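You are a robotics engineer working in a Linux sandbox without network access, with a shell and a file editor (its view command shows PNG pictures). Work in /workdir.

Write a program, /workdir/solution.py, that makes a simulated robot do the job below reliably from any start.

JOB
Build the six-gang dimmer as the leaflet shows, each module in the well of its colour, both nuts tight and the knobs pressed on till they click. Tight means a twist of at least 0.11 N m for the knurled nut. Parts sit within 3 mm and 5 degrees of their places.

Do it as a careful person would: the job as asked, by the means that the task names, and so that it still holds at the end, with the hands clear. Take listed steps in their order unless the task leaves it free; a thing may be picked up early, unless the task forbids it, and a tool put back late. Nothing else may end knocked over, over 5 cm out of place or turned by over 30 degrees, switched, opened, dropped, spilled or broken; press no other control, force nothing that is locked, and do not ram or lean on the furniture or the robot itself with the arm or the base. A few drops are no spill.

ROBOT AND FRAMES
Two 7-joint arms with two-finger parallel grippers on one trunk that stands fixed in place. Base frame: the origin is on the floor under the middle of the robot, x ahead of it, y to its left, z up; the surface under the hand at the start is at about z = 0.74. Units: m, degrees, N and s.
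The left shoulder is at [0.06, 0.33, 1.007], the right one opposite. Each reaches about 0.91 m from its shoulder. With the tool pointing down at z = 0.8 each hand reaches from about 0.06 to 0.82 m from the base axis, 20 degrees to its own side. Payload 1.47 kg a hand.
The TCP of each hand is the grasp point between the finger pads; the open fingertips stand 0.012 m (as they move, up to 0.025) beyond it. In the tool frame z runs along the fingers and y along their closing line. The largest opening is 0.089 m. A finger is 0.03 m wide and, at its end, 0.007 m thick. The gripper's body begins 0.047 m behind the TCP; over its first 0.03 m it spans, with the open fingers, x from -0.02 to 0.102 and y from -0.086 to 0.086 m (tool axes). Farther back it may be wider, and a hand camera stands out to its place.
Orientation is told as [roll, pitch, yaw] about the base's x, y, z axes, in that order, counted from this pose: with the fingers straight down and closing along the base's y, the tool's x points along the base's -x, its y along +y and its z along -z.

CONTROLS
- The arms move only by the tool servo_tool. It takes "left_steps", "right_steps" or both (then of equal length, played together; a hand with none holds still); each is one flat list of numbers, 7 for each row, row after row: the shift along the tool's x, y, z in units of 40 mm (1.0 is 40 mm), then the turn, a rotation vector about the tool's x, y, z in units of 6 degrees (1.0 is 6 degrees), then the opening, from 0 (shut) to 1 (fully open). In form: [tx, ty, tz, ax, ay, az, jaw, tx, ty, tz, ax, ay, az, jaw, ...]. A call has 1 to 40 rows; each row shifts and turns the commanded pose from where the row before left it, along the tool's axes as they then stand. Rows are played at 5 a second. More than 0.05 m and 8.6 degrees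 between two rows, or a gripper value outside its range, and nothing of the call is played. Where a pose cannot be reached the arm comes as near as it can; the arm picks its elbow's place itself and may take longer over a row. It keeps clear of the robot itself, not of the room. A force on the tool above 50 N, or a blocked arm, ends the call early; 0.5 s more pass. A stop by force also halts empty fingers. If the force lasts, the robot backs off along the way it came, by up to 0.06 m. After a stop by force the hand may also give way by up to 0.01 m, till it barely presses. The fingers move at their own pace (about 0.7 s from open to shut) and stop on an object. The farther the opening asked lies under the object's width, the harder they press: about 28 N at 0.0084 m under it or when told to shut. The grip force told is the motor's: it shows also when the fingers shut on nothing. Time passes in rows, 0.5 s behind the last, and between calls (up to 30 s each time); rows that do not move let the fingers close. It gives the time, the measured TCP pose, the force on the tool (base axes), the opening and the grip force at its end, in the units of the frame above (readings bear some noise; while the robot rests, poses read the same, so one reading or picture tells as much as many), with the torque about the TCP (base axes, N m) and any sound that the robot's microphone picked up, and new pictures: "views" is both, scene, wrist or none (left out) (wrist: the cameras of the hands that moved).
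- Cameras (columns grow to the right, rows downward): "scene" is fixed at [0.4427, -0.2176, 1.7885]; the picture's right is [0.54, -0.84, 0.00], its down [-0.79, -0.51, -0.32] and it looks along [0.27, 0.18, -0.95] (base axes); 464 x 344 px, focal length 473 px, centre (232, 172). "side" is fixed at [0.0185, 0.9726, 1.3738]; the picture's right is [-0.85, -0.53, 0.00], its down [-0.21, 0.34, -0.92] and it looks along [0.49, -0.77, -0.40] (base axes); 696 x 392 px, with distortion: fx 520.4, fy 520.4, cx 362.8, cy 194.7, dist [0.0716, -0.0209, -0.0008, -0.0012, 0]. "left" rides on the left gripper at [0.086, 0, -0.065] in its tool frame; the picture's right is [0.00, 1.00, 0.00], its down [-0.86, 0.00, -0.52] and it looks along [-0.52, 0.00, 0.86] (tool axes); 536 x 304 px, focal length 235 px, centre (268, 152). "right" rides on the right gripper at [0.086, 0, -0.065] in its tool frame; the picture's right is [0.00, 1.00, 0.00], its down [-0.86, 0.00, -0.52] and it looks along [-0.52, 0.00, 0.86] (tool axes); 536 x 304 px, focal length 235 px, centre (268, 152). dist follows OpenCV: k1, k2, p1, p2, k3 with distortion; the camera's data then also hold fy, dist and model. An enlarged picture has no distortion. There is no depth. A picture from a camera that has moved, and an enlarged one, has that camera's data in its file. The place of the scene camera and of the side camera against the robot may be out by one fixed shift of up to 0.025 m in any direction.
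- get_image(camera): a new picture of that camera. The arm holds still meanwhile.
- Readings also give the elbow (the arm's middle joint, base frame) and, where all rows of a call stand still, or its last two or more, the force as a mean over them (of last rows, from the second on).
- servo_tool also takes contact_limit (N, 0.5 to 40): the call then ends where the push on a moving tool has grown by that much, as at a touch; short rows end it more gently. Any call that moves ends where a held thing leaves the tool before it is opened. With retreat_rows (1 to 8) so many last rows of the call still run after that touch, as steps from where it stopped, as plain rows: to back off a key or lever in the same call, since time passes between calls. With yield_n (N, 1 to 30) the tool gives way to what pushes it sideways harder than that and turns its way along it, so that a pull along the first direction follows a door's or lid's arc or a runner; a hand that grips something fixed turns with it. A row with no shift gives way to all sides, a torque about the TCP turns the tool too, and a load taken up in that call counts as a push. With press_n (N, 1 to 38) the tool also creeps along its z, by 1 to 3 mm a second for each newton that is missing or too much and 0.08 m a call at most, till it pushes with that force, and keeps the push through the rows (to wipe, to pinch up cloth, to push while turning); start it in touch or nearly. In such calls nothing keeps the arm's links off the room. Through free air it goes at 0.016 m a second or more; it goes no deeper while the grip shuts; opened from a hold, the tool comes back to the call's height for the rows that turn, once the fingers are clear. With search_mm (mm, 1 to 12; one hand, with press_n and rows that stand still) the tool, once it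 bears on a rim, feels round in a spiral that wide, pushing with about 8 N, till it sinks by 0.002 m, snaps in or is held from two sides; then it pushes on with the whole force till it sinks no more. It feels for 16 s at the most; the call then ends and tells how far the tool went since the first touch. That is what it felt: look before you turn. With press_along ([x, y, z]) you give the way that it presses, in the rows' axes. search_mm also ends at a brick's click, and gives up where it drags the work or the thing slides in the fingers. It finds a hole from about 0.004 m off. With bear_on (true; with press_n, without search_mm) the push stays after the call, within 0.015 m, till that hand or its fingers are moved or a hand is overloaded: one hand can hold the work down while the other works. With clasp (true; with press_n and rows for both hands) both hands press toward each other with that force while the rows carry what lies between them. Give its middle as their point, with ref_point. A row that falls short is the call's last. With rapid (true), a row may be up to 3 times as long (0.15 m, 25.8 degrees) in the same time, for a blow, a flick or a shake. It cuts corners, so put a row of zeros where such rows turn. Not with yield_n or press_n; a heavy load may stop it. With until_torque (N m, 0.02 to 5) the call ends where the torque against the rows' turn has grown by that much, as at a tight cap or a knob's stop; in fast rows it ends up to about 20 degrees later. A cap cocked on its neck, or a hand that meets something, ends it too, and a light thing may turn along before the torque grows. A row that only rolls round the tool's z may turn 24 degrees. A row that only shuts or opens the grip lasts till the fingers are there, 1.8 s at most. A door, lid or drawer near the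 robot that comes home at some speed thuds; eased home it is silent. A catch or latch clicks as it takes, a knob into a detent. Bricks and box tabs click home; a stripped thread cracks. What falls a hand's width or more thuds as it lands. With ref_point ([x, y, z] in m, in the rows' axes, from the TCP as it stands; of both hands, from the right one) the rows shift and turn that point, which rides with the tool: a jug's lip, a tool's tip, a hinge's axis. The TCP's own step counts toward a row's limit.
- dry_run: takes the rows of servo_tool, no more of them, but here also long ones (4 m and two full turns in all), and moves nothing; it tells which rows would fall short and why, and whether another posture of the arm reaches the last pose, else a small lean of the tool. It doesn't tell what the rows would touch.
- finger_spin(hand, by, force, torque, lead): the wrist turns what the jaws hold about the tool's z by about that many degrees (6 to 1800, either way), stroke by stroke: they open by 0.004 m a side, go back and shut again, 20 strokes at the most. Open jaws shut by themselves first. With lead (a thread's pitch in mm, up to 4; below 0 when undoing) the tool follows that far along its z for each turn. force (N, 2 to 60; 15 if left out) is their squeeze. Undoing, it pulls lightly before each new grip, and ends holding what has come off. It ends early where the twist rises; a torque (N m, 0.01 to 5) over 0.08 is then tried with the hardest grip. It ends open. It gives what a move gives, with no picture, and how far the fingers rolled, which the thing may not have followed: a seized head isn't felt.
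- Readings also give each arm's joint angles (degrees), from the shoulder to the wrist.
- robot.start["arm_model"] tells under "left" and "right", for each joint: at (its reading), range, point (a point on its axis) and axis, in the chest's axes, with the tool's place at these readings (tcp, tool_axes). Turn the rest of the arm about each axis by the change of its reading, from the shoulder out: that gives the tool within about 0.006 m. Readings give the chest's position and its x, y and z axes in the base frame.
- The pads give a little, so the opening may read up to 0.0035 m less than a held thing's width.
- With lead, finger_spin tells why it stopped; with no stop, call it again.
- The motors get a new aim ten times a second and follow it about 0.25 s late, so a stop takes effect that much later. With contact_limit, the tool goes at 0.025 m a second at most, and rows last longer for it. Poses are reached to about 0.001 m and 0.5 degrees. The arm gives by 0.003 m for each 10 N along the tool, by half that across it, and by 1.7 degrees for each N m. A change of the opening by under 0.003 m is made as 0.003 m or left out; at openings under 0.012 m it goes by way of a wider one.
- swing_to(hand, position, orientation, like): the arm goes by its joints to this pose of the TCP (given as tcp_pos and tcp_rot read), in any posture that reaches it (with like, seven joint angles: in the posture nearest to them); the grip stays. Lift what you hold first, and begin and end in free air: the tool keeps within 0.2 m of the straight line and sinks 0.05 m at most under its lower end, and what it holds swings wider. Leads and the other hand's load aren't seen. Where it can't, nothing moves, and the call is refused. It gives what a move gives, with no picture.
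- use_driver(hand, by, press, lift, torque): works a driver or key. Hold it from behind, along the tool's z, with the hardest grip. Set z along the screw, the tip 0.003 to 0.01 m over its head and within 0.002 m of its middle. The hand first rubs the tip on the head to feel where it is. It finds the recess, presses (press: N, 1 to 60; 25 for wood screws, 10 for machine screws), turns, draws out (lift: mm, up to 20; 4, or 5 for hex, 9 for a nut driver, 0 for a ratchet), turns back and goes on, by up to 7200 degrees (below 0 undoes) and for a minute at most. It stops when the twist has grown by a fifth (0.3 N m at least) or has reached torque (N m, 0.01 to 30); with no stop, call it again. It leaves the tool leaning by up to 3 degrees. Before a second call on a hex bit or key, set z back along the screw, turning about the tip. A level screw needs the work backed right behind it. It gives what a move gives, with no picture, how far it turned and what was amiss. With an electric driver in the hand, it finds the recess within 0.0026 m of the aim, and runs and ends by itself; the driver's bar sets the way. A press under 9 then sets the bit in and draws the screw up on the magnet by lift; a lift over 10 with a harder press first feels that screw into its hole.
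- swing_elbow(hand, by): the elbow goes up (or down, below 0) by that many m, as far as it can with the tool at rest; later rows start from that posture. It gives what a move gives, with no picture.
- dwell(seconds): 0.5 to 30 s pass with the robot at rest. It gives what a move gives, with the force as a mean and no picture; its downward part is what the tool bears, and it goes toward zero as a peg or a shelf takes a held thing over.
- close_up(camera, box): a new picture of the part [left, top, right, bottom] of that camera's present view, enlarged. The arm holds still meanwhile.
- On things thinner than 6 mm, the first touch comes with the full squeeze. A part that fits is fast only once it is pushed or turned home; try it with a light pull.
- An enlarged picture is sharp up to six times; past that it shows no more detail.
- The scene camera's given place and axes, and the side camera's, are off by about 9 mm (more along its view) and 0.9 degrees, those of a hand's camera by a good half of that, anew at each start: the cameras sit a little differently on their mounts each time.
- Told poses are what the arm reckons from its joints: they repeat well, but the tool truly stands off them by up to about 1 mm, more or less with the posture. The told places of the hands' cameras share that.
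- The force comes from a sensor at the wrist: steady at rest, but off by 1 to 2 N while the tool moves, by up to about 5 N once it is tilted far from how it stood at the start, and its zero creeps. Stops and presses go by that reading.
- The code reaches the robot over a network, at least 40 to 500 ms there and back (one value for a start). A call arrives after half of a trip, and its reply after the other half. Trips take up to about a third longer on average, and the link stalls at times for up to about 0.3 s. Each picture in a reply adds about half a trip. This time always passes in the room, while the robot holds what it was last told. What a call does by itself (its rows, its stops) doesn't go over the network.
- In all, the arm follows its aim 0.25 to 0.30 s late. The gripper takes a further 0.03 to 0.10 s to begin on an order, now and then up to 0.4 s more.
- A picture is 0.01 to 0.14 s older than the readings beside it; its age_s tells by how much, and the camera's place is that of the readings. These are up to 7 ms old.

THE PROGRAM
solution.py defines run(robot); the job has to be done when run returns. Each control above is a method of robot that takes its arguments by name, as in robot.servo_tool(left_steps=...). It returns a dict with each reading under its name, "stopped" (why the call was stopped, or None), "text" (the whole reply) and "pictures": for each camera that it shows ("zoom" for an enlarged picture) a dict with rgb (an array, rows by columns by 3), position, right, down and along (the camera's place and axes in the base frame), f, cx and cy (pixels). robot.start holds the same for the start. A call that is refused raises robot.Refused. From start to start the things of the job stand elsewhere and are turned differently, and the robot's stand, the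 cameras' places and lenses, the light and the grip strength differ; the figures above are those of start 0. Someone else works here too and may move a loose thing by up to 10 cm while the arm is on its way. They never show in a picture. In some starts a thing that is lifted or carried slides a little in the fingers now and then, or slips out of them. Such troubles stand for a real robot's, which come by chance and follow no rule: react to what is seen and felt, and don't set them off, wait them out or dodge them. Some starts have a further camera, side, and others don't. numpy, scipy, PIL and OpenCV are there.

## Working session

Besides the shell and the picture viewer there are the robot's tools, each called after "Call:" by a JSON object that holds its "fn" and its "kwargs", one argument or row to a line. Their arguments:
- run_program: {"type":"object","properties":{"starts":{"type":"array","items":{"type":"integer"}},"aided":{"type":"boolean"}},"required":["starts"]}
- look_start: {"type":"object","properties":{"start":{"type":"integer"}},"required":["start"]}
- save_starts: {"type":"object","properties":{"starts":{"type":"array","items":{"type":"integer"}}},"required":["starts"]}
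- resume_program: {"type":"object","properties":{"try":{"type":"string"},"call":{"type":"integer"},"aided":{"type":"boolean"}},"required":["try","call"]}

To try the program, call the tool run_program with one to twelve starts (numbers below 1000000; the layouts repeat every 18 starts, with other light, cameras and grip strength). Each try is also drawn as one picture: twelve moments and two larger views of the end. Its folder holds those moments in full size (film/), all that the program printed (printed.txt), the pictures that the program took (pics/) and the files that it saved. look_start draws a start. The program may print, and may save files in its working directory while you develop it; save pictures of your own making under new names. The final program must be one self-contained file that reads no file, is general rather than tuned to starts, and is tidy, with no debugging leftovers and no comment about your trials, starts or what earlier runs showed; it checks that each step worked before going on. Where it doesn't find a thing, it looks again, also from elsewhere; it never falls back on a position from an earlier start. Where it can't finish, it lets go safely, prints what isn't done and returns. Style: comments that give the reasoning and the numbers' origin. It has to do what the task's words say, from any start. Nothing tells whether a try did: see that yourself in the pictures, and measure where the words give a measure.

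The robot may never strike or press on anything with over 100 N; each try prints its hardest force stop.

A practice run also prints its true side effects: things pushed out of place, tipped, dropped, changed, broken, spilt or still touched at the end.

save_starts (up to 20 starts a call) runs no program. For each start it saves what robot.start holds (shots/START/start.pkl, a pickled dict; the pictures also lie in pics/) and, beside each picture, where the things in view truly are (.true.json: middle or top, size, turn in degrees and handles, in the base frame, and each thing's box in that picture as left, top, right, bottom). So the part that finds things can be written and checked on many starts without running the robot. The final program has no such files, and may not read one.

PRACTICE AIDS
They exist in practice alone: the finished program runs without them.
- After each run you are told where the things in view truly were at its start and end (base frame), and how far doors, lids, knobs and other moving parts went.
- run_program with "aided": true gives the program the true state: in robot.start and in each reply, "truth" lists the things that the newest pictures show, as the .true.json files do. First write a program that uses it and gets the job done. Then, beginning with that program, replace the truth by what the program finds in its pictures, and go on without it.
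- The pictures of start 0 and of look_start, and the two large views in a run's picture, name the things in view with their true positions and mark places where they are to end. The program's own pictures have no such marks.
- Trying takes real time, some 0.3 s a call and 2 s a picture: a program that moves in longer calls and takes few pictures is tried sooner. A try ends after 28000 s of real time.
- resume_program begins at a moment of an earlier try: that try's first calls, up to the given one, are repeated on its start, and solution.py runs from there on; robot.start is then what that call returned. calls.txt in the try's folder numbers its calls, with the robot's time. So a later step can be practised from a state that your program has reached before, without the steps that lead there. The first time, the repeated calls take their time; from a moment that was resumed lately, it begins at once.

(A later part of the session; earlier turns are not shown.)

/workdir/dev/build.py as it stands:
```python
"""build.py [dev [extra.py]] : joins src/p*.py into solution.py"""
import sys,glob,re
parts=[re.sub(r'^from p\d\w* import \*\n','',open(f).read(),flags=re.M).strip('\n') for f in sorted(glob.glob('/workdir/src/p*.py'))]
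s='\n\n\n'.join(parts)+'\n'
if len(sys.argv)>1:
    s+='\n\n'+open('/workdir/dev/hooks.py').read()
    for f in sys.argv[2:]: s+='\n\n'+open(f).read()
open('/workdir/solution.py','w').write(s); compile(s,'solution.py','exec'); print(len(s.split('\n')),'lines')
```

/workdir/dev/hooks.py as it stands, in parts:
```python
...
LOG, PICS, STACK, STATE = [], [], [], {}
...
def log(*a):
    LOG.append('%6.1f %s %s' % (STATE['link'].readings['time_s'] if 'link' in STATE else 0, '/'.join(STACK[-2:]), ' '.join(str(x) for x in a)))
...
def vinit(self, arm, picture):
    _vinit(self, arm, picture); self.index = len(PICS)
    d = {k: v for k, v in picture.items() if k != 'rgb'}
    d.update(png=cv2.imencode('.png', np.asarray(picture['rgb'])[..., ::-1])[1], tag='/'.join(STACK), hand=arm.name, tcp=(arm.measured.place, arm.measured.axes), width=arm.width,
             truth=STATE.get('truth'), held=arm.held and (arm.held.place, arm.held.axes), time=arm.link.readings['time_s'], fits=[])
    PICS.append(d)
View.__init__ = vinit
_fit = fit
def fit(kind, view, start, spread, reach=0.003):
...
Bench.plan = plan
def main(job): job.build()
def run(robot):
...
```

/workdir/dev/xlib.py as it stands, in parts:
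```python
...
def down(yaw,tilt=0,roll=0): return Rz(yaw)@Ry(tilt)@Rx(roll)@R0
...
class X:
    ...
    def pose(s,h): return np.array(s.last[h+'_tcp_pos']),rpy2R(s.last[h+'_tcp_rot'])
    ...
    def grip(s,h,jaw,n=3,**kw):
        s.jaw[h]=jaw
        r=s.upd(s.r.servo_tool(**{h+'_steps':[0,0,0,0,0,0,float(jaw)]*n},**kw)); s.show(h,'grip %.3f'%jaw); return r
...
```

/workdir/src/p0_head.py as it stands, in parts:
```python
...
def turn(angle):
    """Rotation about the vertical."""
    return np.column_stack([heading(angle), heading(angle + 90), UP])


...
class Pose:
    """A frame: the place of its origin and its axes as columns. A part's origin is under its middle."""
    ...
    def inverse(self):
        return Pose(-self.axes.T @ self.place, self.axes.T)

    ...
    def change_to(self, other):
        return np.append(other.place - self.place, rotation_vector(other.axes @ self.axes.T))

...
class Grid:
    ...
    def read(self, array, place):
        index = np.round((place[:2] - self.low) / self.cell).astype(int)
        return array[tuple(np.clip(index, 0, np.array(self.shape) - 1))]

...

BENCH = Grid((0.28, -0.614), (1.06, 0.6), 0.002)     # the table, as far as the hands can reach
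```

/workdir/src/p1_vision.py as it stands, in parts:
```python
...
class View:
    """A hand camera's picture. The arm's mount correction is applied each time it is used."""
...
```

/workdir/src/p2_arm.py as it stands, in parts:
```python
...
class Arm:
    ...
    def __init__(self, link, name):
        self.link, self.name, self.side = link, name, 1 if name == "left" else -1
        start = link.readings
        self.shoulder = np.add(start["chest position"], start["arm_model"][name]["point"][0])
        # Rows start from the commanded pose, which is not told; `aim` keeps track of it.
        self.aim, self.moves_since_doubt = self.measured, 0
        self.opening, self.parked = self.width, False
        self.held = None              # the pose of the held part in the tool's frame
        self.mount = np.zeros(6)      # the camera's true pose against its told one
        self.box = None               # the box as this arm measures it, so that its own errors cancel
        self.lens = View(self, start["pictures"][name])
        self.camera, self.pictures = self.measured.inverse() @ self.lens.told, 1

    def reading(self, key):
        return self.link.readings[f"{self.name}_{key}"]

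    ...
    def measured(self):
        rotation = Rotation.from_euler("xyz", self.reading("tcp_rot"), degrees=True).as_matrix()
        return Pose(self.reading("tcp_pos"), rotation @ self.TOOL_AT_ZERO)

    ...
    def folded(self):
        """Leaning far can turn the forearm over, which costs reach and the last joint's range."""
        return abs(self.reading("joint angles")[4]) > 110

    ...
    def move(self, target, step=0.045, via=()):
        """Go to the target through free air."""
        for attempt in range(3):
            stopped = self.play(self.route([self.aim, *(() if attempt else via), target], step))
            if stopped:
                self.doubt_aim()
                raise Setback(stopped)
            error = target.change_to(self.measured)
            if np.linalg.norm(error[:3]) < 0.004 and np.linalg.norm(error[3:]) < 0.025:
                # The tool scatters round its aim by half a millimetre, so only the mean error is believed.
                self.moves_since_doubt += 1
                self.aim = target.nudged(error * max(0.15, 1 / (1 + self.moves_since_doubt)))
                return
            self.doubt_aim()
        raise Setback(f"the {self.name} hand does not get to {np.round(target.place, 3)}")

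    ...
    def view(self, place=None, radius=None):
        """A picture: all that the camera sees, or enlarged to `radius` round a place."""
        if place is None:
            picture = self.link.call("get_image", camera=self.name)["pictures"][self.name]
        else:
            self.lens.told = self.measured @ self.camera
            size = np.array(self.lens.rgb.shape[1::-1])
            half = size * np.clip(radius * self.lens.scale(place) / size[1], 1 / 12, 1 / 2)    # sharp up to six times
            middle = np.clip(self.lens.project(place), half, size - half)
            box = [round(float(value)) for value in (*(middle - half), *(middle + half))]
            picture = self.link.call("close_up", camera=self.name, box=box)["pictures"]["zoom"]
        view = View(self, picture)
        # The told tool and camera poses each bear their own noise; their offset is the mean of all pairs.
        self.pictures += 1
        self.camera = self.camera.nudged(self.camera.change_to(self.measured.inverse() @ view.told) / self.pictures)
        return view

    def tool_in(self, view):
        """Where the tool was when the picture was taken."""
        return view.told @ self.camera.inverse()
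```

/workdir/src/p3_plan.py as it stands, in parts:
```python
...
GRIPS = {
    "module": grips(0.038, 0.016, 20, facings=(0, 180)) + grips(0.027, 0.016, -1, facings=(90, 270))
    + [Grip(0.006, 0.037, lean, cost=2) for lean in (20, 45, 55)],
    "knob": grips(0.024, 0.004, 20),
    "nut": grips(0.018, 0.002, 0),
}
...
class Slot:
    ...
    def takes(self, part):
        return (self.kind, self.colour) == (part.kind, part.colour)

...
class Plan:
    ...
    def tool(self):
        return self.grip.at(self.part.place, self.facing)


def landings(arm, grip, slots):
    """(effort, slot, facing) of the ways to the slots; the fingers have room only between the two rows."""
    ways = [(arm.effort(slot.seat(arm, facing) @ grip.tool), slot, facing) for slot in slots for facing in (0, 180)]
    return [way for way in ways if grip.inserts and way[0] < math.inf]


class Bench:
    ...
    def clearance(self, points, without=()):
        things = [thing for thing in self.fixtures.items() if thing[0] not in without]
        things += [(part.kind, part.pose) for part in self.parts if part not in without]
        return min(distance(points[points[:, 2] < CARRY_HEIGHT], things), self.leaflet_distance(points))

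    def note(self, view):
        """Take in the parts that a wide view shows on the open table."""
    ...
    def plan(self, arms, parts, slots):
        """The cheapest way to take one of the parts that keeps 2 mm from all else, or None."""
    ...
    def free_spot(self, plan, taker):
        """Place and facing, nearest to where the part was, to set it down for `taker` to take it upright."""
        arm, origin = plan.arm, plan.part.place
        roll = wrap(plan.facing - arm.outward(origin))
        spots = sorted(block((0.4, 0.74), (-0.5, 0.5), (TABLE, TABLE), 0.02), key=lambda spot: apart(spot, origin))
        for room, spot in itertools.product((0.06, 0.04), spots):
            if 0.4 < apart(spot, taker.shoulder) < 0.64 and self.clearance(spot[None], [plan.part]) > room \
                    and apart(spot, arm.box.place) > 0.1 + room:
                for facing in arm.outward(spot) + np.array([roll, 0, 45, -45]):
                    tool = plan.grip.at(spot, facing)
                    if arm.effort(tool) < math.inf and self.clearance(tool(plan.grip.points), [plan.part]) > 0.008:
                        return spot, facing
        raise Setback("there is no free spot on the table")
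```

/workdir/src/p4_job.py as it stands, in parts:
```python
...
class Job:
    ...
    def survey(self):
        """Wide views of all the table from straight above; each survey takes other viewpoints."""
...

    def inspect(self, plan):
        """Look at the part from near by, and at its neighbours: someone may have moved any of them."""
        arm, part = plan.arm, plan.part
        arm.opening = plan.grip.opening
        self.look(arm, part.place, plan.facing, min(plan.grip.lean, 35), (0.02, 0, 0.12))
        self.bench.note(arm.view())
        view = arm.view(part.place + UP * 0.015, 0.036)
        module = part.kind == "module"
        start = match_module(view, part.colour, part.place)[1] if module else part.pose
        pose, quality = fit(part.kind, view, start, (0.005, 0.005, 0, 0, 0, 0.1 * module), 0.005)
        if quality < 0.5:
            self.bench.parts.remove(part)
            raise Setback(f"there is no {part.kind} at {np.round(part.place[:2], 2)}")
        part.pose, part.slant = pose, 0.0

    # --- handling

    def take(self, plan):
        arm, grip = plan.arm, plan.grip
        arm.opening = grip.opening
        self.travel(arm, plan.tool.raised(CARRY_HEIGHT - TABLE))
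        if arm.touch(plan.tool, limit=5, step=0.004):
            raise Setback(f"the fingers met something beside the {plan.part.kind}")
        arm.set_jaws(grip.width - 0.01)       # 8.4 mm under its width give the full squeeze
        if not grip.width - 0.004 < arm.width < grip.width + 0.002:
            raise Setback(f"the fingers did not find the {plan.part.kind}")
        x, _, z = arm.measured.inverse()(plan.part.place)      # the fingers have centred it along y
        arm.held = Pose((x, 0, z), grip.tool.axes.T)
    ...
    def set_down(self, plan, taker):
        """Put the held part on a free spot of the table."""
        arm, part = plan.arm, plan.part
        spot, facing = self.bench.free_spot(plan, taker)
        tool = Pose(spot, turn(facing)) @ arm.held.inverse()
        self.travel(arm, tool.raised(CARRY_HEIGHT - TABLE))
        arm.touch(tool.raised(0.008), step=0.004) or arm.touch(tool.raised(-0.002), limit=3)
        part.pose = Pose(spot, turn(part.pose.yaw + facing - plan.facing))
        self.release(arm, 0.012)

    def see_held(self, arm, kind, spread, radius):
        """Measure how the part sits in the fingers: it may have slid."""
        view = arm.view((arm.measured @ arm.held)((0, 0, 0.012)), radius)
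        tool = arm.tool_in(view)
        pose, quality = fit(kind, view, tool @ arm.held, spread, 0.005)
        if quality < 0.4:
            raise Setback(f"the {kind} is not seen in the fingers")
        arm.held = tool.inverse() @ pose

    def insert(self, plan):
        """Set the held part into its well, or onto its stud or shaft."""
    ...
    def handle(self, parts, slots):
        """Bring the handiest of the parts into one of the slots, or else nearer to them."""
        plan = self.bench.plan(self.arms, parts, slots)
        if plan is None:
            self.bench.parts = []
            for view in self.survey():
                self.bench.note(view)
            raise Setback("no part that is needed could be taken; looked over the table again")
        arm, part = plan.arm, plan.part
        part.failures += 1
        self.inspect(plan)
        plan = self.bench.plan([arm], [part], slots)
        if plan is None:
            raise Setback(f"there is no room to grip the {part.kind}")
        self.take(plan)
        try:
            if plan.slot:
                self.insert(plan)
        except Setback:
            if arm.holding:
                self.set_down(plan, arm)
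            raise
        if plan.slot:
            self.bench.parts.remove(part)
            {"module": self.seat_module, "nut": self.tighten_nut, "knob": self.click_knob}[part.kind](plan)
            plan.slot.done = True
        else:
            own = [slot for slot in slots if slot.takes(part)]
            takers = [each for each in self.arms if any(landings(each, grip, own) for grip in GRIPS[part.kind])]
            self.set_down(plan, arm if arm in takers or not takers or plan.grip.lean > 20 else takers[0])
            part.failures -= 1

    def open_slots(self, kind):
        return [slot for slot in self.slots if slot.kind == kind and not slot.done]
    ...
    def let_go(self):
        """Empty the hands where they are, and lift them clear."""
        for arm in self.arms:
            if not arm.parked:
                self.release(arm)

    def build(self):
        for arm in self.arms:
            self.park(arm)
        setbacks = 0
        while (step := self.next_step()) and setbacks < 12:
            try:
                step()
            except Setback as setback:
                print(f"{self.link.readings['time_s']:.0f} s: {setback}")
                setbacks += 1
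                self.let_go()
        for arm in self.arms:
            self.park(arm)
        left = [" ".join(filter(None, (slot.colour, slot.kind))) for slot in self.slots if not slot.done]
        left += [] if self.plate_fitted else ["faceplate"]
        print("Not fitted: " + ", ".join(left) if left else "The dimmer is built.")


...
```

```bash
cd /workdir && python - <<'E'
p='src/p0_head.py'; s=open(p).read()
s=s.replace("(1.06, 0.6), 0.002","(1.06, 0.58), 0.002")
open(p,'w').write(s)
p='src/p2_arm.py'; s=open(p).read()
s=s.replace('''        self.camera, self.pictures = self.measured.inverse() @ self.lens.told, 1
''','''        self.camera = self.measured.inverse() @ self.lens.told
''')
s=s[:s.index("        view = View(self, picture)\n")]+"        return View(self, picture)\n"
s=s.replace('''        """Leaning far can turn the forearm over, which costs reach and the last joint's range."""
        return abs(self.reading("joint angles")[4]) > 110''','''        """Leaning far or working near can turn the upper arm or forearm over, toward its stop."""
        return max(abs(angle) for angle in self.reading("joint angles")[2:5:2]) > 110''')
s=s.replace('''        """Go to the target through free air."""''','''        """Go to the target through free air; three still rows let the arm's ringing of 1 mm die down."""''')
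s=s.replace("target], step))\n            if stopped:","target], step) + [target] * 3)\n            if stopped:")
open(p,'w').write(s)
p='src/p4_job.py'; s=open(p).read()
s=s.replace("tool = arm.tool_in(view)","tool = arm.measured")
s=s.replace('''            self.bench.parts = []
            for view in self.survey():
                self.bench.note(view)
            raise''','''            self.recount()
            raise''')
s=s.replace('''    def inspect(self, plan):''','''    def recount(self):
        """Find all loose parts anew."""
        views, self.bench.parts = self.survey(), []
        for view in views:
            self.bench.note(view)

    def inspect(self, plan):''')
s=s.replace('''        try:
            if plan.slot:
                self.insert(plan)
        except Setback:
            if arm.holding:
                self.set_down(plan, arm)
            raise
        if plan.slot:
            self.bench.parts.remove(part)
            {"module": self.seat_module, "nut": self.tighten_nut, "knob": self.click_knob}[part.kind](plan)
            plan.slot.done = True
        else:
            own = [slot for slot in slots if slot.takes(part)]
            takers = [each for each in self.arms if any(landings(each, grip, own) for grip in GRIPS[part.kind])]
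            self.set_down(plan, arm if arm in takers or not takers or plan.grip.lean > 20 else takers[0])
            part.failures -= 1
''','''        self.bench.parts.remove(part)
        if not plan.slot:
            own = [slot for slot in slots if slot.takes(part)]
            takers = [each for each in self.arms if any(landings(each, grip, own) for grip in GRIPS[part.kind])]
            self.set_down(plan, arm if arm in takers or not takers or plan.grip.lean > 20 else takers[0])
            part.failures -= 1
            return
        try:
            self.insert(plan)
        except Setback:
            if arm.holding:
                self.set_down(plan, arm)
            raise
        {"module": self.seat_module, "nut": self.tighten_nut, "knob": self.click_knob}[part.kind](plan)
        plan.slot.done = True
''')
s=s.replace('''        part.pose = Pose(spot, turn(part.pose.yaw + facing - plan.facing))
''','''        part.pose = Pose(spot, turn(part.pose.yaw + facing - plan.facing))
        self.bench.parts.append(part)
''')
s=s.replace('''                setbacks += 1
                self.let_go()
''','''                setbacks += 1
                dropped = any(arm.held for arm in self.arms)
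                self.let_go()
                if dropped:
                    self.recount()
''')
open(p,'w').write(s)
p='src/p3_plan.py'; s=open(p).read()
s=s.replace("self.clearance(spot[None], [plan.part])","self.clearance(spot[None])").replace("self.clearance(tool(plan.grip.points), [plan.part])","self.clearance(tool(plan.grip.points))")
open(p,'w').write(s)
p='dev/t5.py'; s=open(p).read()
p='dev/hooks.py'; s=open(p).read()
s=s.replace("    PICS.append(d)\n","    PICS.append(d)\n    if hasattr(arm, 'camera'): d['slip'] = (arm.measured @ arm.camera).change_to(self.told)\n")
s=s.replace("def main(job): job.build()","""_park = Job.park
def park(self, arm):
    if self.link.readings['time_s'] > 1500 and not STATE.get('over'): STATE['over'] = 1; raise TimeoutError
    return _park(self, arm)
Job.park = park
def main(job): job.build()""")
open(p,'w').write(s)
E
sed -i 's/setbacks < 12/setbacks < 6/' src/p4_job.py; python dev/build.py && python dev/mock.py 1 2 && python dev/build.py dev
```

```text
1216 lines
The dimmer is built.
1 t 824 calls 303 stretch 0.627
The dimmer is built.
2 t 855 calls 316 stretch 0.637
1290 lines
```

Call:
{"fn": "run_program", "kwargs": {
  "starts": [0,2,3,8,12,16],
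  "aided": true
}}

```text
start 0: the program ran to its end; ended at 417 s after 223 calls; force stops 2, the hardest at 56 N; side effects: none; picture: runs/022_start0/film.png
truly, at the start (base frame, m): dimmer module middle [0.696, -0.157, 0.762], turned -91.0 degrees; dimmer module middle [0.746, -0.217, 0.762], turned 164.0 degrees; dimmer module middle [0.762, -0.135, 0.762], turned -15.0 degrees; dimmer module middle [0.652, -0.234, 0.762], turned 109.0 degrees; dimmer module middle [0.711, -0.409, 0.762], turned -151.0 degrees; dimmer module middle [0.499, 0.111, 0.762], turned 8.0 degrees; faceplate middle [0.71, 0.166, 0.775], turned -115.0 degrees; knurled nut middle [0.582, -0.107, 0.747], turned -75.0 degrees; knurled nut middle [0.457, 0.05, 0.747], turned 106.0 degrees; dimmer knob middle [0.591, -0.269, 0.748], turned -36.0 degrees; dimmer knob middle [0.793, 0.038, 0.748], turned -28.0 degrees; dimmer knob middle [0.5, -0.156, 0.748], turned 20.0 degrees; dimmer knob middle [0.721, 0.291, 0.748], turned -48.0 degrees; dimmer knob middle [0.815, 0.353, 0.748], turned 112.0 degrees; dimmer knob middle [0.551, 0.213, 0.748], turned 53.0 degrees; plate rest middle [0.71, 0.166, 0.758], turned -115.0 degrees
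truly, at the end (base frame, m): dimmer module middle [0.58, 0.056, 0.766], turned -90.0 degrees; dimmer module middle [0.64, 0.02, 0.766], turned -90.0 degrees; dimmer module middle [0.64, 0.056, 0.766], turned 90.0 degrees; dimmer module middle [0.58, -0.015, 0.766], turned -90.0 degrees; dimmer module middle [0.58, 0.02, 0.766], turned -90.0 degrees; dimmer module middle [0.64, -0.015, 0.766], turned -90.0 degrees; faceplate middle [0.611, 0.021, 0.773], turned -90.0 degrees; knurled nut middle [0.582, -0.107, 0.747], turned -75.0 degrees; knurled nut middle [0.457, 0.05, 0.747], turned 106.0 degrees; dimmer knob middle [0.591, -0.269, 0.748], turned -36.0 degrees; dimmer knob middle [0.793, 0.038, 0.748], turned -28.0 degrees; dimmer knob middle [0.5, -0.156, 0.748], turned 20.0 degrees; dimmer knob middle [0.721, 0.291, 0.748], turned -48.0 degrees; dimmer knob middle [0.815, 0.353, 0.748], turned 112.0 degrees; dimmer knob middle [0.551, 0.213, 0.748], turned 53.0 degrees
267 s: the fingers did not find the module
304 s: there is no module at [ 0.65 -0.24]
337 s: there is no knob at [ 0.61 -0.08]
375 s: the plate is not seated
391 s: the fingers did not find the plate's holes
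407 s: the fingers did not find the plate's holes
Not fitted: nut, nut, knob, knob, knob, knob, knob, knob, faceplate
t=417 cpu=29 pics=63

start 2: the program ran to its end; ended at 877 s after 322 calls; force stops 0; side effects: none; picture: runs/022_start2/film.png
truly, at the start (base frame, m): dimmer module middle [0.463, -0.088, 0.762], turned -123.0 degrees; dimmer module middle [0.684, -0.334, 0.762], turned -167.0 degrees; dimmer module middle [0.758, -0.25, 0.762], turned -60.0 degrees; dimmer module middle [0.618, 0.038, 0.762], turned 62.0 degrees; dimmer module middle [0.554, 0.007, 0.762], turned -20.0 degrees; dimmer module middle [0.912, -0.525, 0.762], turned -158.0 degrees; faceplate middle [0.692, 0.184, 0.775], turned -108.0 degrees; knurled nut middle [0.624, -0.196, 0.747], turned 76.0 degrees; knurled nut middle [0.805, -0.055, 0.747], turned 78.0 degrees; dimmer knob middle [0.733, -0.434, 0.748], turned -132.0 degrees; dimmer knob middle [0.532, -0.329, 0.748], turned -11.0 degrees; dimmer knob middle [0.513, -0.379, 0.748], turned -46.0 degrees; dimmer knob middle [0.76, -0.167, 0.748], turned 0.0 degrees; dimmer knob middle [0.796, -0.004, 0.748], turned -149.0 degrees; dimmer knob middle [0.529, 0.172, 0.748], turned 12.0 degrees; plate rest middle [0.692, 0.184, 0.758], turned -108.0 degrees
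truly, at the end (base frame, m): dimmer module middle [0.63, -0.044, 0.766], turned -90.0 degrees; dimmer module middle [0.63, -0.08, 0.766], turned -90.0 degrees; dimmer module middle [0.69, -0.044, 0.766], turned 90.0 degrees; dimmer module middle [0.63, -0.115, 0.766], turned 90.0 degrees; dimmer module middle [0.69, -0.08, 0.766], turned 90.0 degrees; dimmer module middle [0.69, -0.116, 0.766], turned -90.0 degrees; faceplate middle [0.661, -0.079, 0.773], turned -90.0 degrees; knurled nut middle [0.66, -0.019, 0.783], turned 76.0 degrees; knurled nut middle [0.6, -0.241, 0.747], turned 82.0 degrees; dimmer knob middle [0.733, -0.434, 0.748], turned -132.0 degrees; dimmer knob middle [0.532, -0.329, 0.748], turned -11.0 degrees; dimmer knob middle [0.513, -0.379, 0.748], turned -46.0 degrees; dimmer knob middle [0.679, -0.24, 0.748], turned -5.0 degrees; dimmer knob middle [0.796, -0.004, 0.748], turned -149.0 degrees; dimmer knob middle [0.529, 0.172, 0.748], turned 12.0 degrees
140 s: the fingers did not find the module
626 s: the nut does not get tight
692 s: the nut is not seen in the fingers
752 s: the nut does not go in
810 s: the nut does not go in
870 s: the nut does not go in
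Not fitted: nut, nut, knob, knob, knob, knob, knob, knob
t=877 cpu=30 pics=76

start 3: the program ran to its end; ended at 793 s after 310 calls; force stops 0; side effects: none; picture: runs/022_start3/film.png
truly, at the start (base frame, m): dimmer module middle [0.783, 0.056, 0.762], turned 133.0 degrees; dimmer module middle [0.643, -0.078, 0.762], turned -179.0 degrees; dimmer module middle [0.628, -0.413, 0.762], turned -65.0 degrees; dimmer module middle [0.723, 0.076, 0.762], turned -93.0 degrees; dimmer module middle [0.542, -0.26, 0.762], turned -70.0 degrees; dimmer module middle [0.734, -0.238, 0.762], turned -170.0 degrees; faceplate middle [0.608, 0.301, 0.775], turned -79.0 degrees; knurled nut middle [0.741, 0.148, 0.747], turned 45.0 degrees; dimmer knob middle [0.524, -0.108, 0.748], turned 153.0 degrees; dimmer knob middle [0.544, -0.192, 0.748], turned 53.0 degrees; dimmer knob middle [0.743, -0.07, 0.748], turned 128.0 degrees; dimmer knob middle [0.743, 0.231, 0.748], turned 162.0 degrees; dimmer knob middle [0.568, 0.188, 0.748], turned 103.0 degrees; dimmer knob middle [0.652, 0.181, 0.748], turned -31.0 degrees; plate rest middle [0.608, 0.301, 0.758], turned -79.0 degrees
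truly, at the end (base frame, m): dimmer module middle [0.64, 0.035, 0.766], turned 90.0 degrees; dimmer module middle [0.58, 0.07, 0.766], turned -90.0 degrees; dimmer module middle [0.58, 0.034, 0.766], turned 90.0 degrees; dimmer module middle [0.64, 0.106, 0.766], turned -90.0 degrees; dimmer module middle [0.64, 0.07, 0.766], turned 90.0 degrees; dimmer module middle [0.58, 0.105, 0.766], turned -90.0 degrees; faceplate middle [0.61, 0.07, 0.773], turned -89.0 degrees; knurled nut middle [0.572, 0.009, 0.785], turned -180.0 degrees; knurled nut middle [0.61, 0.009, 0.783], turned -126.0 degrees; dimmer knob middle [0.524, -0.108, 0.748], turned 153.0 degrees; dimmer knob middle [0.544, -0.192, 0.748], turned 53.0 degrees; dimmer knob middle [0.743, -0.07, 0.748], turned 128.0 degrees; dimmer knob middle [0.743, 0.231, 0.748], turned 162.0 degrees; dimmer knob middle [0.568, 0.188, 0.748], turned 103.0 degrees; dimmer knob middle [0.652, 0.181, 0.748], turned -31.0 degrees; plate rest middle [0.608, 0.301, 0.758], turned -79.0 degrees
182 s: there is no module at [ 0.65 -0.58]
196 s: stopped in row 4 (right hand): the held thing left the tool; the commanded pose is now the measured one
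264 s: there is no module at [ 0.75 -0.59]
510 s: the nut does not get tight
541 s: no part that is needed could be taken; looked over the table again
785 s: no part that is needed could be taken; looked over the table again
Not fitted: nut, knob, knob, knob, knob, knob, knob
t=792 cpu=35 pics=89

start 8: the program ran to its end; ended at 876 s after 352 calls; force stops 0; side effects: none; picture: runs/022_start8/film.png
truly, at the start (base frame, m): dimmer module middle [0.621, -0.146, 0.762], turned 5.0 degrees; dimmer module middle [0.721, 0.06, 0.762], turned 56.0 degrees; dimmer module middle [0.902, -0.22, 0.762], turned 74.0 degrees; dimmer module middle [0.767, 0.154, 0.762], turned 127.0 degrees; dimmer module middle [0.517, 0.109, 0.762], turned 117.0 degrees; dimmer module middle [0.692, -0.01, 0.762], turned 155.0 degrees; faceplate middle [0.684, 0.379, 0.775], turned -76.0 degrees; knurled nut middle [0.716, 0.122, 0.747], turned -153.0 degrees; knurled nut middle [0.805, -0.045, 0.747], turned -72.0 degrees; dimmer knob middle [0.654, -0.35, 0.748], turned 40.0 degrees; dimmer knob middle [0.573, -0.02, 0.748], turned -161.0 degrees; dimmer knob middle [0.712, -0.274, 0.748], turned -33.0 degrees; dimmer knob middle [0.684, 0.233, 0.748], turned -141.0 degrees; dimmer knob middle [0.864, 0.348, 0.748], turned -105.0 degrees; dimmer knob middle [0.761, 0.215, 0.748], turned -33.0 degrees; plate rest middle [0.684, 0.379, 0.758], turned -76.0 degrees
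truly, at the end (base frame, m): dimmer module middle [0.58, 0.155, 0.766], turned 90.0 degrees; dimmer module middle [0.58, 0.12, 0.766], turned 90.0 degrees; dimmer module middle [0.64, 0.156, 0.766], turned 90.0 degrees; dimmer module middle [0.58, 0.085, 0.766], turned 90.0 degrees; dimmer module middle [0.64, 0.12, 0.766], turned 89.0 degrees; dimmer module middle [0.64, 0.085, 0.766], turned 90.0 degrees; faceplate middle [0.611, 0.119, 0.773], turned -90.0 degrees; knurled nut middle [0.61, 0.059, 0.783], turned 97.0 degrees; knurled nut middle [0.519, -0.082, 0.747], turned -69.0 degrees; dimmer knob middle [0.654, -0.35, 0.748], turned 40.0 degrees; dimmer knob middle [0.573, -0.02, 0.748], turned -161.0 degrees; dimmer knob middle [0.712, -0.274, 0.748], turned -33.0 degrees; dimmer knob middle [0.684, 0.233, 0.748], turned -141.0 degrees; dimmer knob middle [0.864, 0.348, 0.748], turned -105.0 degrees; dimmer knob middle [0.761, 0.215, 0.748], turned -33.0 degrees; plate rest middle [0.684, 0.379, 0.758], turned -76.0 degrees
150 s: there is no module at [ 0.64 -0.56]
642 s: the nut does not get tight
723 s: the nut does not go in
774 s: the nut does not go in
826 s: the nut does not go in
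869 s: the nut does not go in
Not fitted: nut, nut, knob, knob, knob, knob, knob, knob
t=876 cpu=31 pics=78

start 12: the program ran to its end; ended at 672 s after 283 calls; force stops 0; side effects: none; picture: runs/022_start12/film.png
truly, at the start (base frame, m): dimmer module middle [0.513, -0.053, 0.762], turned 95.0 degrees; dimmer module middle [0.581, -0.339, 0.762], turned 16.0 degrees; dimmer module middle [0.63, -0.168, 0.762], turned 159.0 degrees; dimmer module middle [0.823, -0.183, 0.762], turned 178.0 degrees; dimmer module middle [0.633, -0.451, 0.762], turned 88.0 degrees; dimmer module middle [0.804, -0.086, 0.762], turned -134.0 degrees; faceplate middle [0.546, 0.191, 0.775], turned -78.0 degrees; knurled nut middle [0.76, -0.457, 0.747], turned -147.0 degrees; knurled nut middle [0.544, -0.097, 0.747], turned -147.0 degrees; dimmer knob middle [0.543, 0.044, 0.748], turned 104.0 degrees; dimmer knob middle [0.735, -0.193, 0.748], turned -87.0 degrees; dimmer knob middle [0.528, -0.381, 0.748], turned -6.0 degrees; dimmer knob middle [0.668, 0.134, 0.748], turned -104.0 degrees; dimmer knob middle [0.798, 0.206, 0.748], turned -58.0 degrees; dimmer knob middle [0.756, 0.154, 0.748], turned -139.0 degrees; plate rest middle [0.546, 0.191, 0.758], turned -78.0 degrees
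truly, at the end (base frame, m): dimmer module middle [0.63, 0.006, 0.766], turned 91.0 degrees; dimmer module middle [0.63, -0.03, 0.766], turned 90.0 degrees; dimmer module middle [0.63, -0.065, 0.766], turned -89.0 degrees; dimmer module middle [0.69, 0.006, 0.766], turned -90.0 degrees; dimmer module middle [0.69, -0.03, 0.766], turned -89.0 degrees; dimmer module middle [0.69, -0.065, 0.766], turned -89.0 degrees; faceplate middle [0.66, -0.03, 0.773], turned -90.0 degrees; knurled nut middle [0.66, -0.091, 0.783], turned -62.0 degrees; knurled nut middle [0.707, 0.127, 0.749], turned -142.0 degrees; dimmer knob middle [0.543, 0.044, 0.748], turned 104.0 degrees; dimmer knob middle [0.735, -0.193, 0.748], turned -87.0 degrees; dimmer knob middle [0.528, -0.381, 0.748], turned -6.0 degrees; dimmer knob middle [0.668, 0.134, 0.748], turned -104.0 degrees; dimmer knob middle [0.798, 0.206, 0.748], turned -58.0 degrees; dimmer knob middle [0.756, 0.154, 0.748], turned -139.0 degrees; plate rest middle [0.546, 0.191, 0.758], turned -78.0 degrees
394 s: the nut does not get tight
586 s: the nut does not get tight
618 s: no part that is needed could be taken; looked over the table again
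628 s: there is no nut at [0.71 0.13]
655 s: no part that is needed could be taken; looked over the table again
665 s: there is no nut at [0.71 0.13]
Not fitted: nut, nut, knob, knob, knob, knob, knob, knob
t=672 cpu=31 pics=79

start 16: the program ran to its end; ended at 514 s after 242 calls; force stops 0; side effects: none; picture: runs/022_start16/film.png
truly, at the start (base frame, m): dimmer module middle [0.732, -0.16, 0.762], turned -107.0 degrees; dimmer module middle [0.527, -0.574, 0.762], turned -110.0 degrees; dimmer module middle [0.771, -0.316, 0.762], turned -108.0 degrees; dimmer module middle [0.824, -0.259, 0.762], turned -5.0 degrees; dimmer module middle [0.625, -0.398, 0.762], turned -159.0 degrees; dimmer module middle [0.67, -0.283, 0.762], turned 171.0 degrees; faceplate middle [0.668, 0.171, 0.775], turned -115.0 degrees; knurled nut middle [0.62, -0.214, 0.747], turned 97.0 degrees; knurled nut middle [0.631, -0.452, 0.747], turned 109.0 degrees; dimmer knob middle [0.765, -0.059, 0.748], turned 130.0 degrees; dimmer knob middle [0.483, -0.296, 0.748], turned -89.0 degrees; dimmer knob middle [0.723, -0.538, 0.748], turned -59.0 degrees; dimmer knob middle [0.538, -0.197, 0.748], turned -162.0 degrees; dimmer knob middle [0.742, 0.023, 0.748], turned -73.0 degrees; dimmer knob middle [0.462, 0.012, 0.748], turned 91.0 degrees
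truly, at the end (base frame, m): dimmer module middle [0.681, -0.262, 0.762], turned -112.0 degrees; dimmer module middle [0.58, -0.08, 0.766], turned 91.0 degrees; dimmer module middle [0.58, -0.115, 0.766], turned -90.0 degrees; dimmer module middle [0.64, -0.044, 0.766], turned 91.0 degrees; dimmer module middle [0.627, -0.12, 0.766], turned 136.0 degrees; dimmer module middle [0.58, -0.044, 0.766], turned -89.0 degrees; faceplate middle [0.668, 0.171, 0.775], turned -115.0 degrees; knurled nut middle [0.62, -0.214, 0.747], turned 97.0 degrees; knurled nut middle [0.631, -0.452, 0.747], turned 109.0 degrees; dimmer knob middle [0.765, -0.059, 0.748], turned 130.0 degrees; dimmer knob middle [0.483, -0.296, 0.748], turned -89.0 degrees; dimmer knob middle [0.723, -0.538, 0.748], turned -59.0 degrees; dimmer knob middle [0.538, -0.197, 0.748], turned -162.0 degrees; dimmer knob middle [0.742, 0.023, 0.748], turned -73.0 degrees; dimmer knob middle [0.462, 0.012, 0.748], turned 91.0 degrees; plate rest middle [0.668, 0.171, 0.758], turned -115.0 degrees
111 s: there is no module at [ 0.73 -0.16]
260 s: stopped in row 12 (right hand): the held thing left the tool; the commanded pose is now the measured one
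364 s: the module does not go in
412 s: the module does not go in
460 s: the module does not go in
509 s: the module does not go in
Not fitted: blue module, green module, nut, nut, knob, knob, knob, knob, knob, knob, faceplate
t=514 cpu=28 pics=66
```

```bash
cd /workdir/runs; cat > ../dev/lg.sh <<'E'
#!/bin/bash
# lg.sh run t0 t1 [width]
awk -v a=$2 -v b=$3 '$1>=a && $1<=b' /workdir/runs/$1/log.txt | sed -E "s/\[(-?[0-9]+, ){6}-?[0-9]+\] //; s/'contact_limit'/cl/; s/, /,/g; s/servo/s/; s/stopped in row ([0-9]+) \((left|right) hand\): the force on the tool changed by as much as.*/TOUCH \1/; s/ +/ /g" | grep -v PARTS | cut -c1-${4:-200}
E
chmod +x ../dev/lg.sh; ../dev/lg.sh 022_start0 255 268; ../dev/lg.sh 022_start0 338 392 260
```

```text
 259.1 look/travel #116 r s 23 [645.3,-215.0,859.9] [-0.1,-0.1,111.7] F [0.2,-0.1,0.0] w 50.1 
 259.1 handle/inspect FIT 41 module q 1.00 [651.8,-235.0,740.0] yaw 109.3 d [0.1,0.2,0.0] [0.0,0.0,1.3]
 259.1 handle PLAN right module red [651.8,-235.0] lean 0 w 0.038 facing 289 cost 4.4 clear 20.7 [-35.6,30.0] 0
 261.3 take/travel #119 r s 4 [651.3,-234.8,845.7] [-0.1,-0.1,109.1] F [0.1,-0.2,0.0] w 50.1 
 265.3 handle/take #120 r s 17 {cl: 5} [651.3,-234.9,779.3] [-0.1,-0.2,109.1] F [0.2,-0.1,0.1] w 50.1 
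 266.6 handle/take #121 r s 2 [651.3,-234.8,779.3] [-0.1,-0.2,109.2] F [0.3,-0.2,0.1] w 27.9 
 266.6 handle/take SETBACK the fingers did not find the module
 267.9 let_go/release #122 r s 2 [651.3,-234.8,779.3] [-0.1,-0.2,109.2] F [0.2,-0.2,0.1] w 34.8 
 338.9 let_go/release #161 r s 2 [614.0,-140.2,846.0] [0.0,20.0,-89.9] F [0.1,-0.5,0.1] w 42.8 
 341.6 look/travel #162 r s 10 [676.8,97.7,914.3] [-0.2,45.0,-115.9] F [0.2,-0.3,0.0] w 52.8 
 341.6 fit_plate/see_plate FIT 55 plate q 0.92 [710.6,166.7,776.6] yaw 66.1 d [-0.9,-1.1,-1.4] [-0.4,-0.0,2.1]
 344.2 fit_plate/travel #165 r s 6 [707.4,162.3,833.1] [0.7,45.1,-113.3] F [0.4,-0.3,-0.2] w 52.8 
 346.3 fit_plate #166 r s 7 {cl: 4.0} [707.5,162.5,806.0] [0.6,45.1,-113.3] F [0.2,-0.4,-0.1] w 52.8 
 347.1 fit_plate #167 r s 1 [708.3,161.4,806.6] [0.7,45.2,-113.3] F [0.3,-0.3,0.0] w 52.8 
 348.1 fit_plate #168 r s 1 [709.1,162.1,806.8] [0.7,45.2,-113.3] F [0.4,-0.3,-0.1] w 52.8 
 348.9 fit_plate #169 r s 1 [708.2,161.6,805.4] [0.4,44.7,-114.0] F [0.3,-0.3,-0.2] w 52.8 
 349.8 fit_plate #170 r s 1 [708.1,162.1,805.8] [0.4,44.7,-113.5] F [0.4,-0.3,-0.2] w 52.8 
 350.7 fit_plate #171 r s 1 [707.7,161.9,806.7] [0.7,45.2,-113.3] F [0.3,-0.3,-0.1] w 52.8 
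 351.6 fit_plate #172 r s 1 [708.4,162.2,805.3] [0.7,45.1,-113.3] F [0.3,-0.4,0.0] w 52.8 
 354.3 fit_plate #173 r s 13 {cl: 2.5} [709.0,162.3,799.1] [0.7,45.1,-113.3] F [0.5,-0.4,0.6] w 52.8 ["TOUCH 10
 355.8 fit_plate #174 r s 4 [709.1,162.2,800.2] [0.7,45.2,-113.3] F [0.3,-0.2,0.0] w 52.8 
 357.1 fit_plate #175 r s 2 [709.5,161.6,800.2] [0.7,45.2,-113.3] F [-0.3,-0.3,0.0] w 47.2 
 359.6 fit_plate #176 r s 9 [708.5,161.8,844.8] [0.7,45.1,-113.3] F [0.3,-0.3,-1.9] w 47.2 
 361.9 fit_plate/travel #177 r s 8 [611.8,14.0,845.2] [0.2,45.4,-89.1] F [0.5,-0.1,-1.9] w 47.2 
 361.9 fit_plate/see_held FIT 56 plate q 0.73 [612.8,19.0,822.5] yaw 90.9 d [-0.2,-2.2,0.9] [0.1,0.1,0.2]
 364.8 fit_plate #179 r s 10 {cl: 4.0} [610.7,14.3,818.2] [0.2,45.4,-89.0] F [0.4,-0.4,-2.0] w 47.2 
 365.7 fit_plate #180 r s 1 [608.5,14.4,817.8] [0.2,45.1,-89.3] F [0.1,-0.2,-2.1] w 47.2 
 366.6 fit_plate #181 r s 1 [610.7,14.2,818.6] [0.3,45.2,-89.2] F [0.3,-0.1,-1.8] w 47.2 
 367.4 fit_plate #182 r s 1 [609.1,14.8,817.6] [0.3,45.2,-89.2] F [0.1,-0.2,-1.8] w 47.2 
 368.3 fit_plate #183 r s 1 [609.5,14.0,817.9] [0.3,45.2,-89.2] F [0.3,-0.2,-1.8] w 47.2 
 369.4 fit_plate #184 r s 1 [609.4,14.0,817.9] [0.3,45.2,-89.2] F [0.3,-0.2,-2.0] w 47.2 
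 370.3 fit_plate #185 r s 1 [609.4,14.0,817.9] [0.3,45.2,-89.2] F [0.3,-0.2,-1.9] w 47.2 
 371.6 fit_plate/release #186 r s 2 [609.4,14.0,817.9] [0.3,45.2,-89.2] F [0.2,-0.4,-0.2] w 51.6 
 373.2 release/rise #187 r s 5 [610.0,14.7,832.5] [0.3,45.2,-89.2] F [0.5,-0.4,-0.1] w 51.6 
 375.1 look/travel #188 r s 6 [611.9,-56.1,913.2] [-0.1,45.1,-89.4] F [0.3,-0.1,0.0] w 51.6 
 375.1 fit_plate/see_plate FIT 58 plate q 0.66 [610.2,20.0,773.7] yaw 90.9 d [1.9,1.9,-3.1] [-0.5,-0.3,2.9]
 375.1 fit_plate SETBACK the plate is not seated
 377.3 let_go/release #191 r s 2 [611.9,-56.1,913.2] [-0.1,45.1,-89.4] F [0.2,-0.1,-0.1] w 58.8 
 378.8 look/travel #192 r s 4 [611.3,-55.3,910.3] [-0.1,45.1,-89.4] F [0.2,-0.3,0.0] w 52.8 
 378.8 fit_plate/see_plate FIT 60 plate q 0.66 [610.3,20.3,773.7] yaw 90.9 d [4.3,1.5,0.0] [-0.3,-0.3,-1.1]
 381.6 fit_plate/travel #195 r s 6 [610.5,15.0,829.9] [0.2,45.1,-88.8] F [0.3,-0.5,-0.1] w 52.8 
 383.6 fit_plate #196 r s 7 {cl: 4.0} [610.9,14.9,815.1] [0.1,45.1,-88.8] F [0.4,-0.6,0.7] w 52.8 ["TOUCH 6
 384.4 fit_plate #197 r s 1 [611.0,15.0,814.8] [0.2,45.4,-89.0] F [-0.3,-3.0,11.2] w 53.6 
 385.3 fit_plate #198 r s 1 [611.5,15.5,814.6] [0.2,45.5,-88.7] F [-2.4,-4.9,21.7] w 54.9 
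 386.2 fit_plate #199 r s 1 [611.8,15.6,814.3] [-0.1,45.7,-88.8] F [-3.6,-6.2,30.3] w 55.6 
 387.7 fit_plate #200 r s 1 [612.0,15.9,813.8] [-0.2,45.4,-88.8] F [-5.1,-7.2,40.0] w 56.8 
 388.8 fit_plate #201 r s 1 [610.4,17.7,810.4] [-1.6,45.8,-89.6] F [-0.1,0.3,-0.3] w 68.0 ['stops so far: 1,the hardest at 51 N','stopped in row 1 (right hand): the force on the tool passed its limit at 51 N (the readings are from after the stop); the commande
 389.7 fit_plate #202 r s 1 [611.9,17.0,814.9] [0.4,45.9,-88.7] F [-1.8,-0.7,11.3] w 53.6 ['stops so far: 1,the hardest at 51 N']
 391.1 fit_plate #203 r s 13 {cl: 2.5} [611.9,16.5,815.2] [0.5,45.9,-88.6] F [0.0,0.1,1.2] w 52.8 ['stops so far: 1,the hardest at 51 N',"TOUCH 4
 391.1 fit_plate SETBACK the fingers did not find the plate's holes
```

```bash
cd /workdir/runs && ../dev/lg.sh 022_start2 455 630 420 | grep -v "rise\|travel"
```

```text
 459.4 handle/take #208 r s 17 {cl: 5} [623.0,-196.8,766.6] [0.0,0.0,-104.9] F [-0.2,0.0,0.4] w 29.4 
 460.9 handle/take #209 r s 2 [623.0,-197.0,766.5] [0.0,0.0,-105.0] F [-0.2,0.0,0.3] w 17.9 
 466.0 insert/see_held FIT 61 nut q 0.45 [659.3,-18.8,804.9] yaw 90.0 d [-0.5,0.2,-0.0] [0.0,0.0,0.0]
 468.4 handle/insert #213 r s 4 [659.5,-19.0,832.6] [-0.2,0.0,-90.0] F [-0.2,0.1,0.0] w 17.9 
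 470.3 handle/insert #214 r s 5 {cl: 4.0} [660.5,-18.7,815.8] [0.3,0.1,-90.1] F [0.1,0.1,0.1] w 17.9 
 472.7 handle/insert #215 r s 8 {cl: 4.0} [659.9,-19.4,807.8] [0.3,0.0,-90.0] F [0.6,-0.1,0.3] w 17.9 ["TOUCH 8
 492.0 handle/tighten_nut #216 r finge 0 {'by': 360,'force': 15,'torque': 0.13,'lead': 0.8} [660.3,-18.3,807.1] [0.0,-0.1,89.5] F [0.2,0.0,0.1] w 28.2 ['fingers rolled: 360.0','strokes: 3']
 495.0 handle/tighten_nut #217 r s 10 [660.2,-18.1,806.6] [0.2,-0.2,-89.5] F [0.1,0.2,0.3] w 28.2 
 496.7 handle/tighten_nut #218 r s 4 {cl: 4.0} [658.8,-18.2,804.2] [0.2,-0.2,-89.8] F [-0.1,0.0,0.1] w 28.2 
 557.4 handle/tighten_nut #219 r finge 0 {'by': 1800,'force': 15,'torque': 0.13,'lead': 0.8} [660.3,-18.2,803.2] [0.4,-0.7,39.7] F [0.0,0.0,0.1] w 28.2 ['fingers rolled: 1130.0','strokes: 7']
 560.8 handle/tighten_nut #220 r s 12 [660.0,-18.4,803.1] [0.4,-1.0,-89.9] F [0.3,0.2,0.2] w 28.2 
 562.2 handle/tighten_nut #221 r s 2 {cl: 4.0} [658.6,-18.2,803.2] [-0.3,-0.3,-90.1] F [0.1,0.2,0.2] w 28.2 
 610.8 handle/tighten_nut #222 r finge 0 {'by': 1800,'force': 15,'torque': 0.13,'lead': 0.8} [660.5,-18.6,803.3] [-0.1,-0.2,146.8] F [0.2,0.2,0.0] w 27.5 ['fingers rolled: 674.0','strokes: 6','stopped: the twist at the wrist rose to the torque asked for']
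 613.2 handle/tighten_nut #223 r s 7 [660.9,-18.6,803.6] [0.1,-0.2,-89.5] F [0.1,0.2,0.1] w 27.5 
 614.5 handle/tighten_nut #224 r s 2 {cl: 4.0} [659.5,-18.9,804.6] [0.0,-0.2,-89.8] F [0.0,0.2,0.1] w 27.5 
 623.4 handle/tighten_nut #225 r finge 0 {'by': 90,'force': 15,'torque': 0.19,'lead': 0.8} [660.5,-18.3,804.1] [0.2,-0.1,-179.7] F [0.0,-0.1,0.2] w 28.2 ['fingers rolled: 90.0','strokes: 2']
 625.5 handle/tighten_nut #226 r s 5 [660.6,-18.8,803.6] [0.3,0.1,-89.7] F [-0.3,0.1,-0.1] w 27.5 
 625.5 handle/tighten_nut SETBACK the nut does not get tight
 627.0 let_go/release #227 r s 2 [660.9,-18.1,803.8] [0.3,0.1,-90.0] F [0.0,0.0,0.2] w 34.9 
 628.9 handle PLAN right nut None [809.5,-55.2] lean 35 w 0.018 facing 0 cost 6.0 clear 12.3 None None
```

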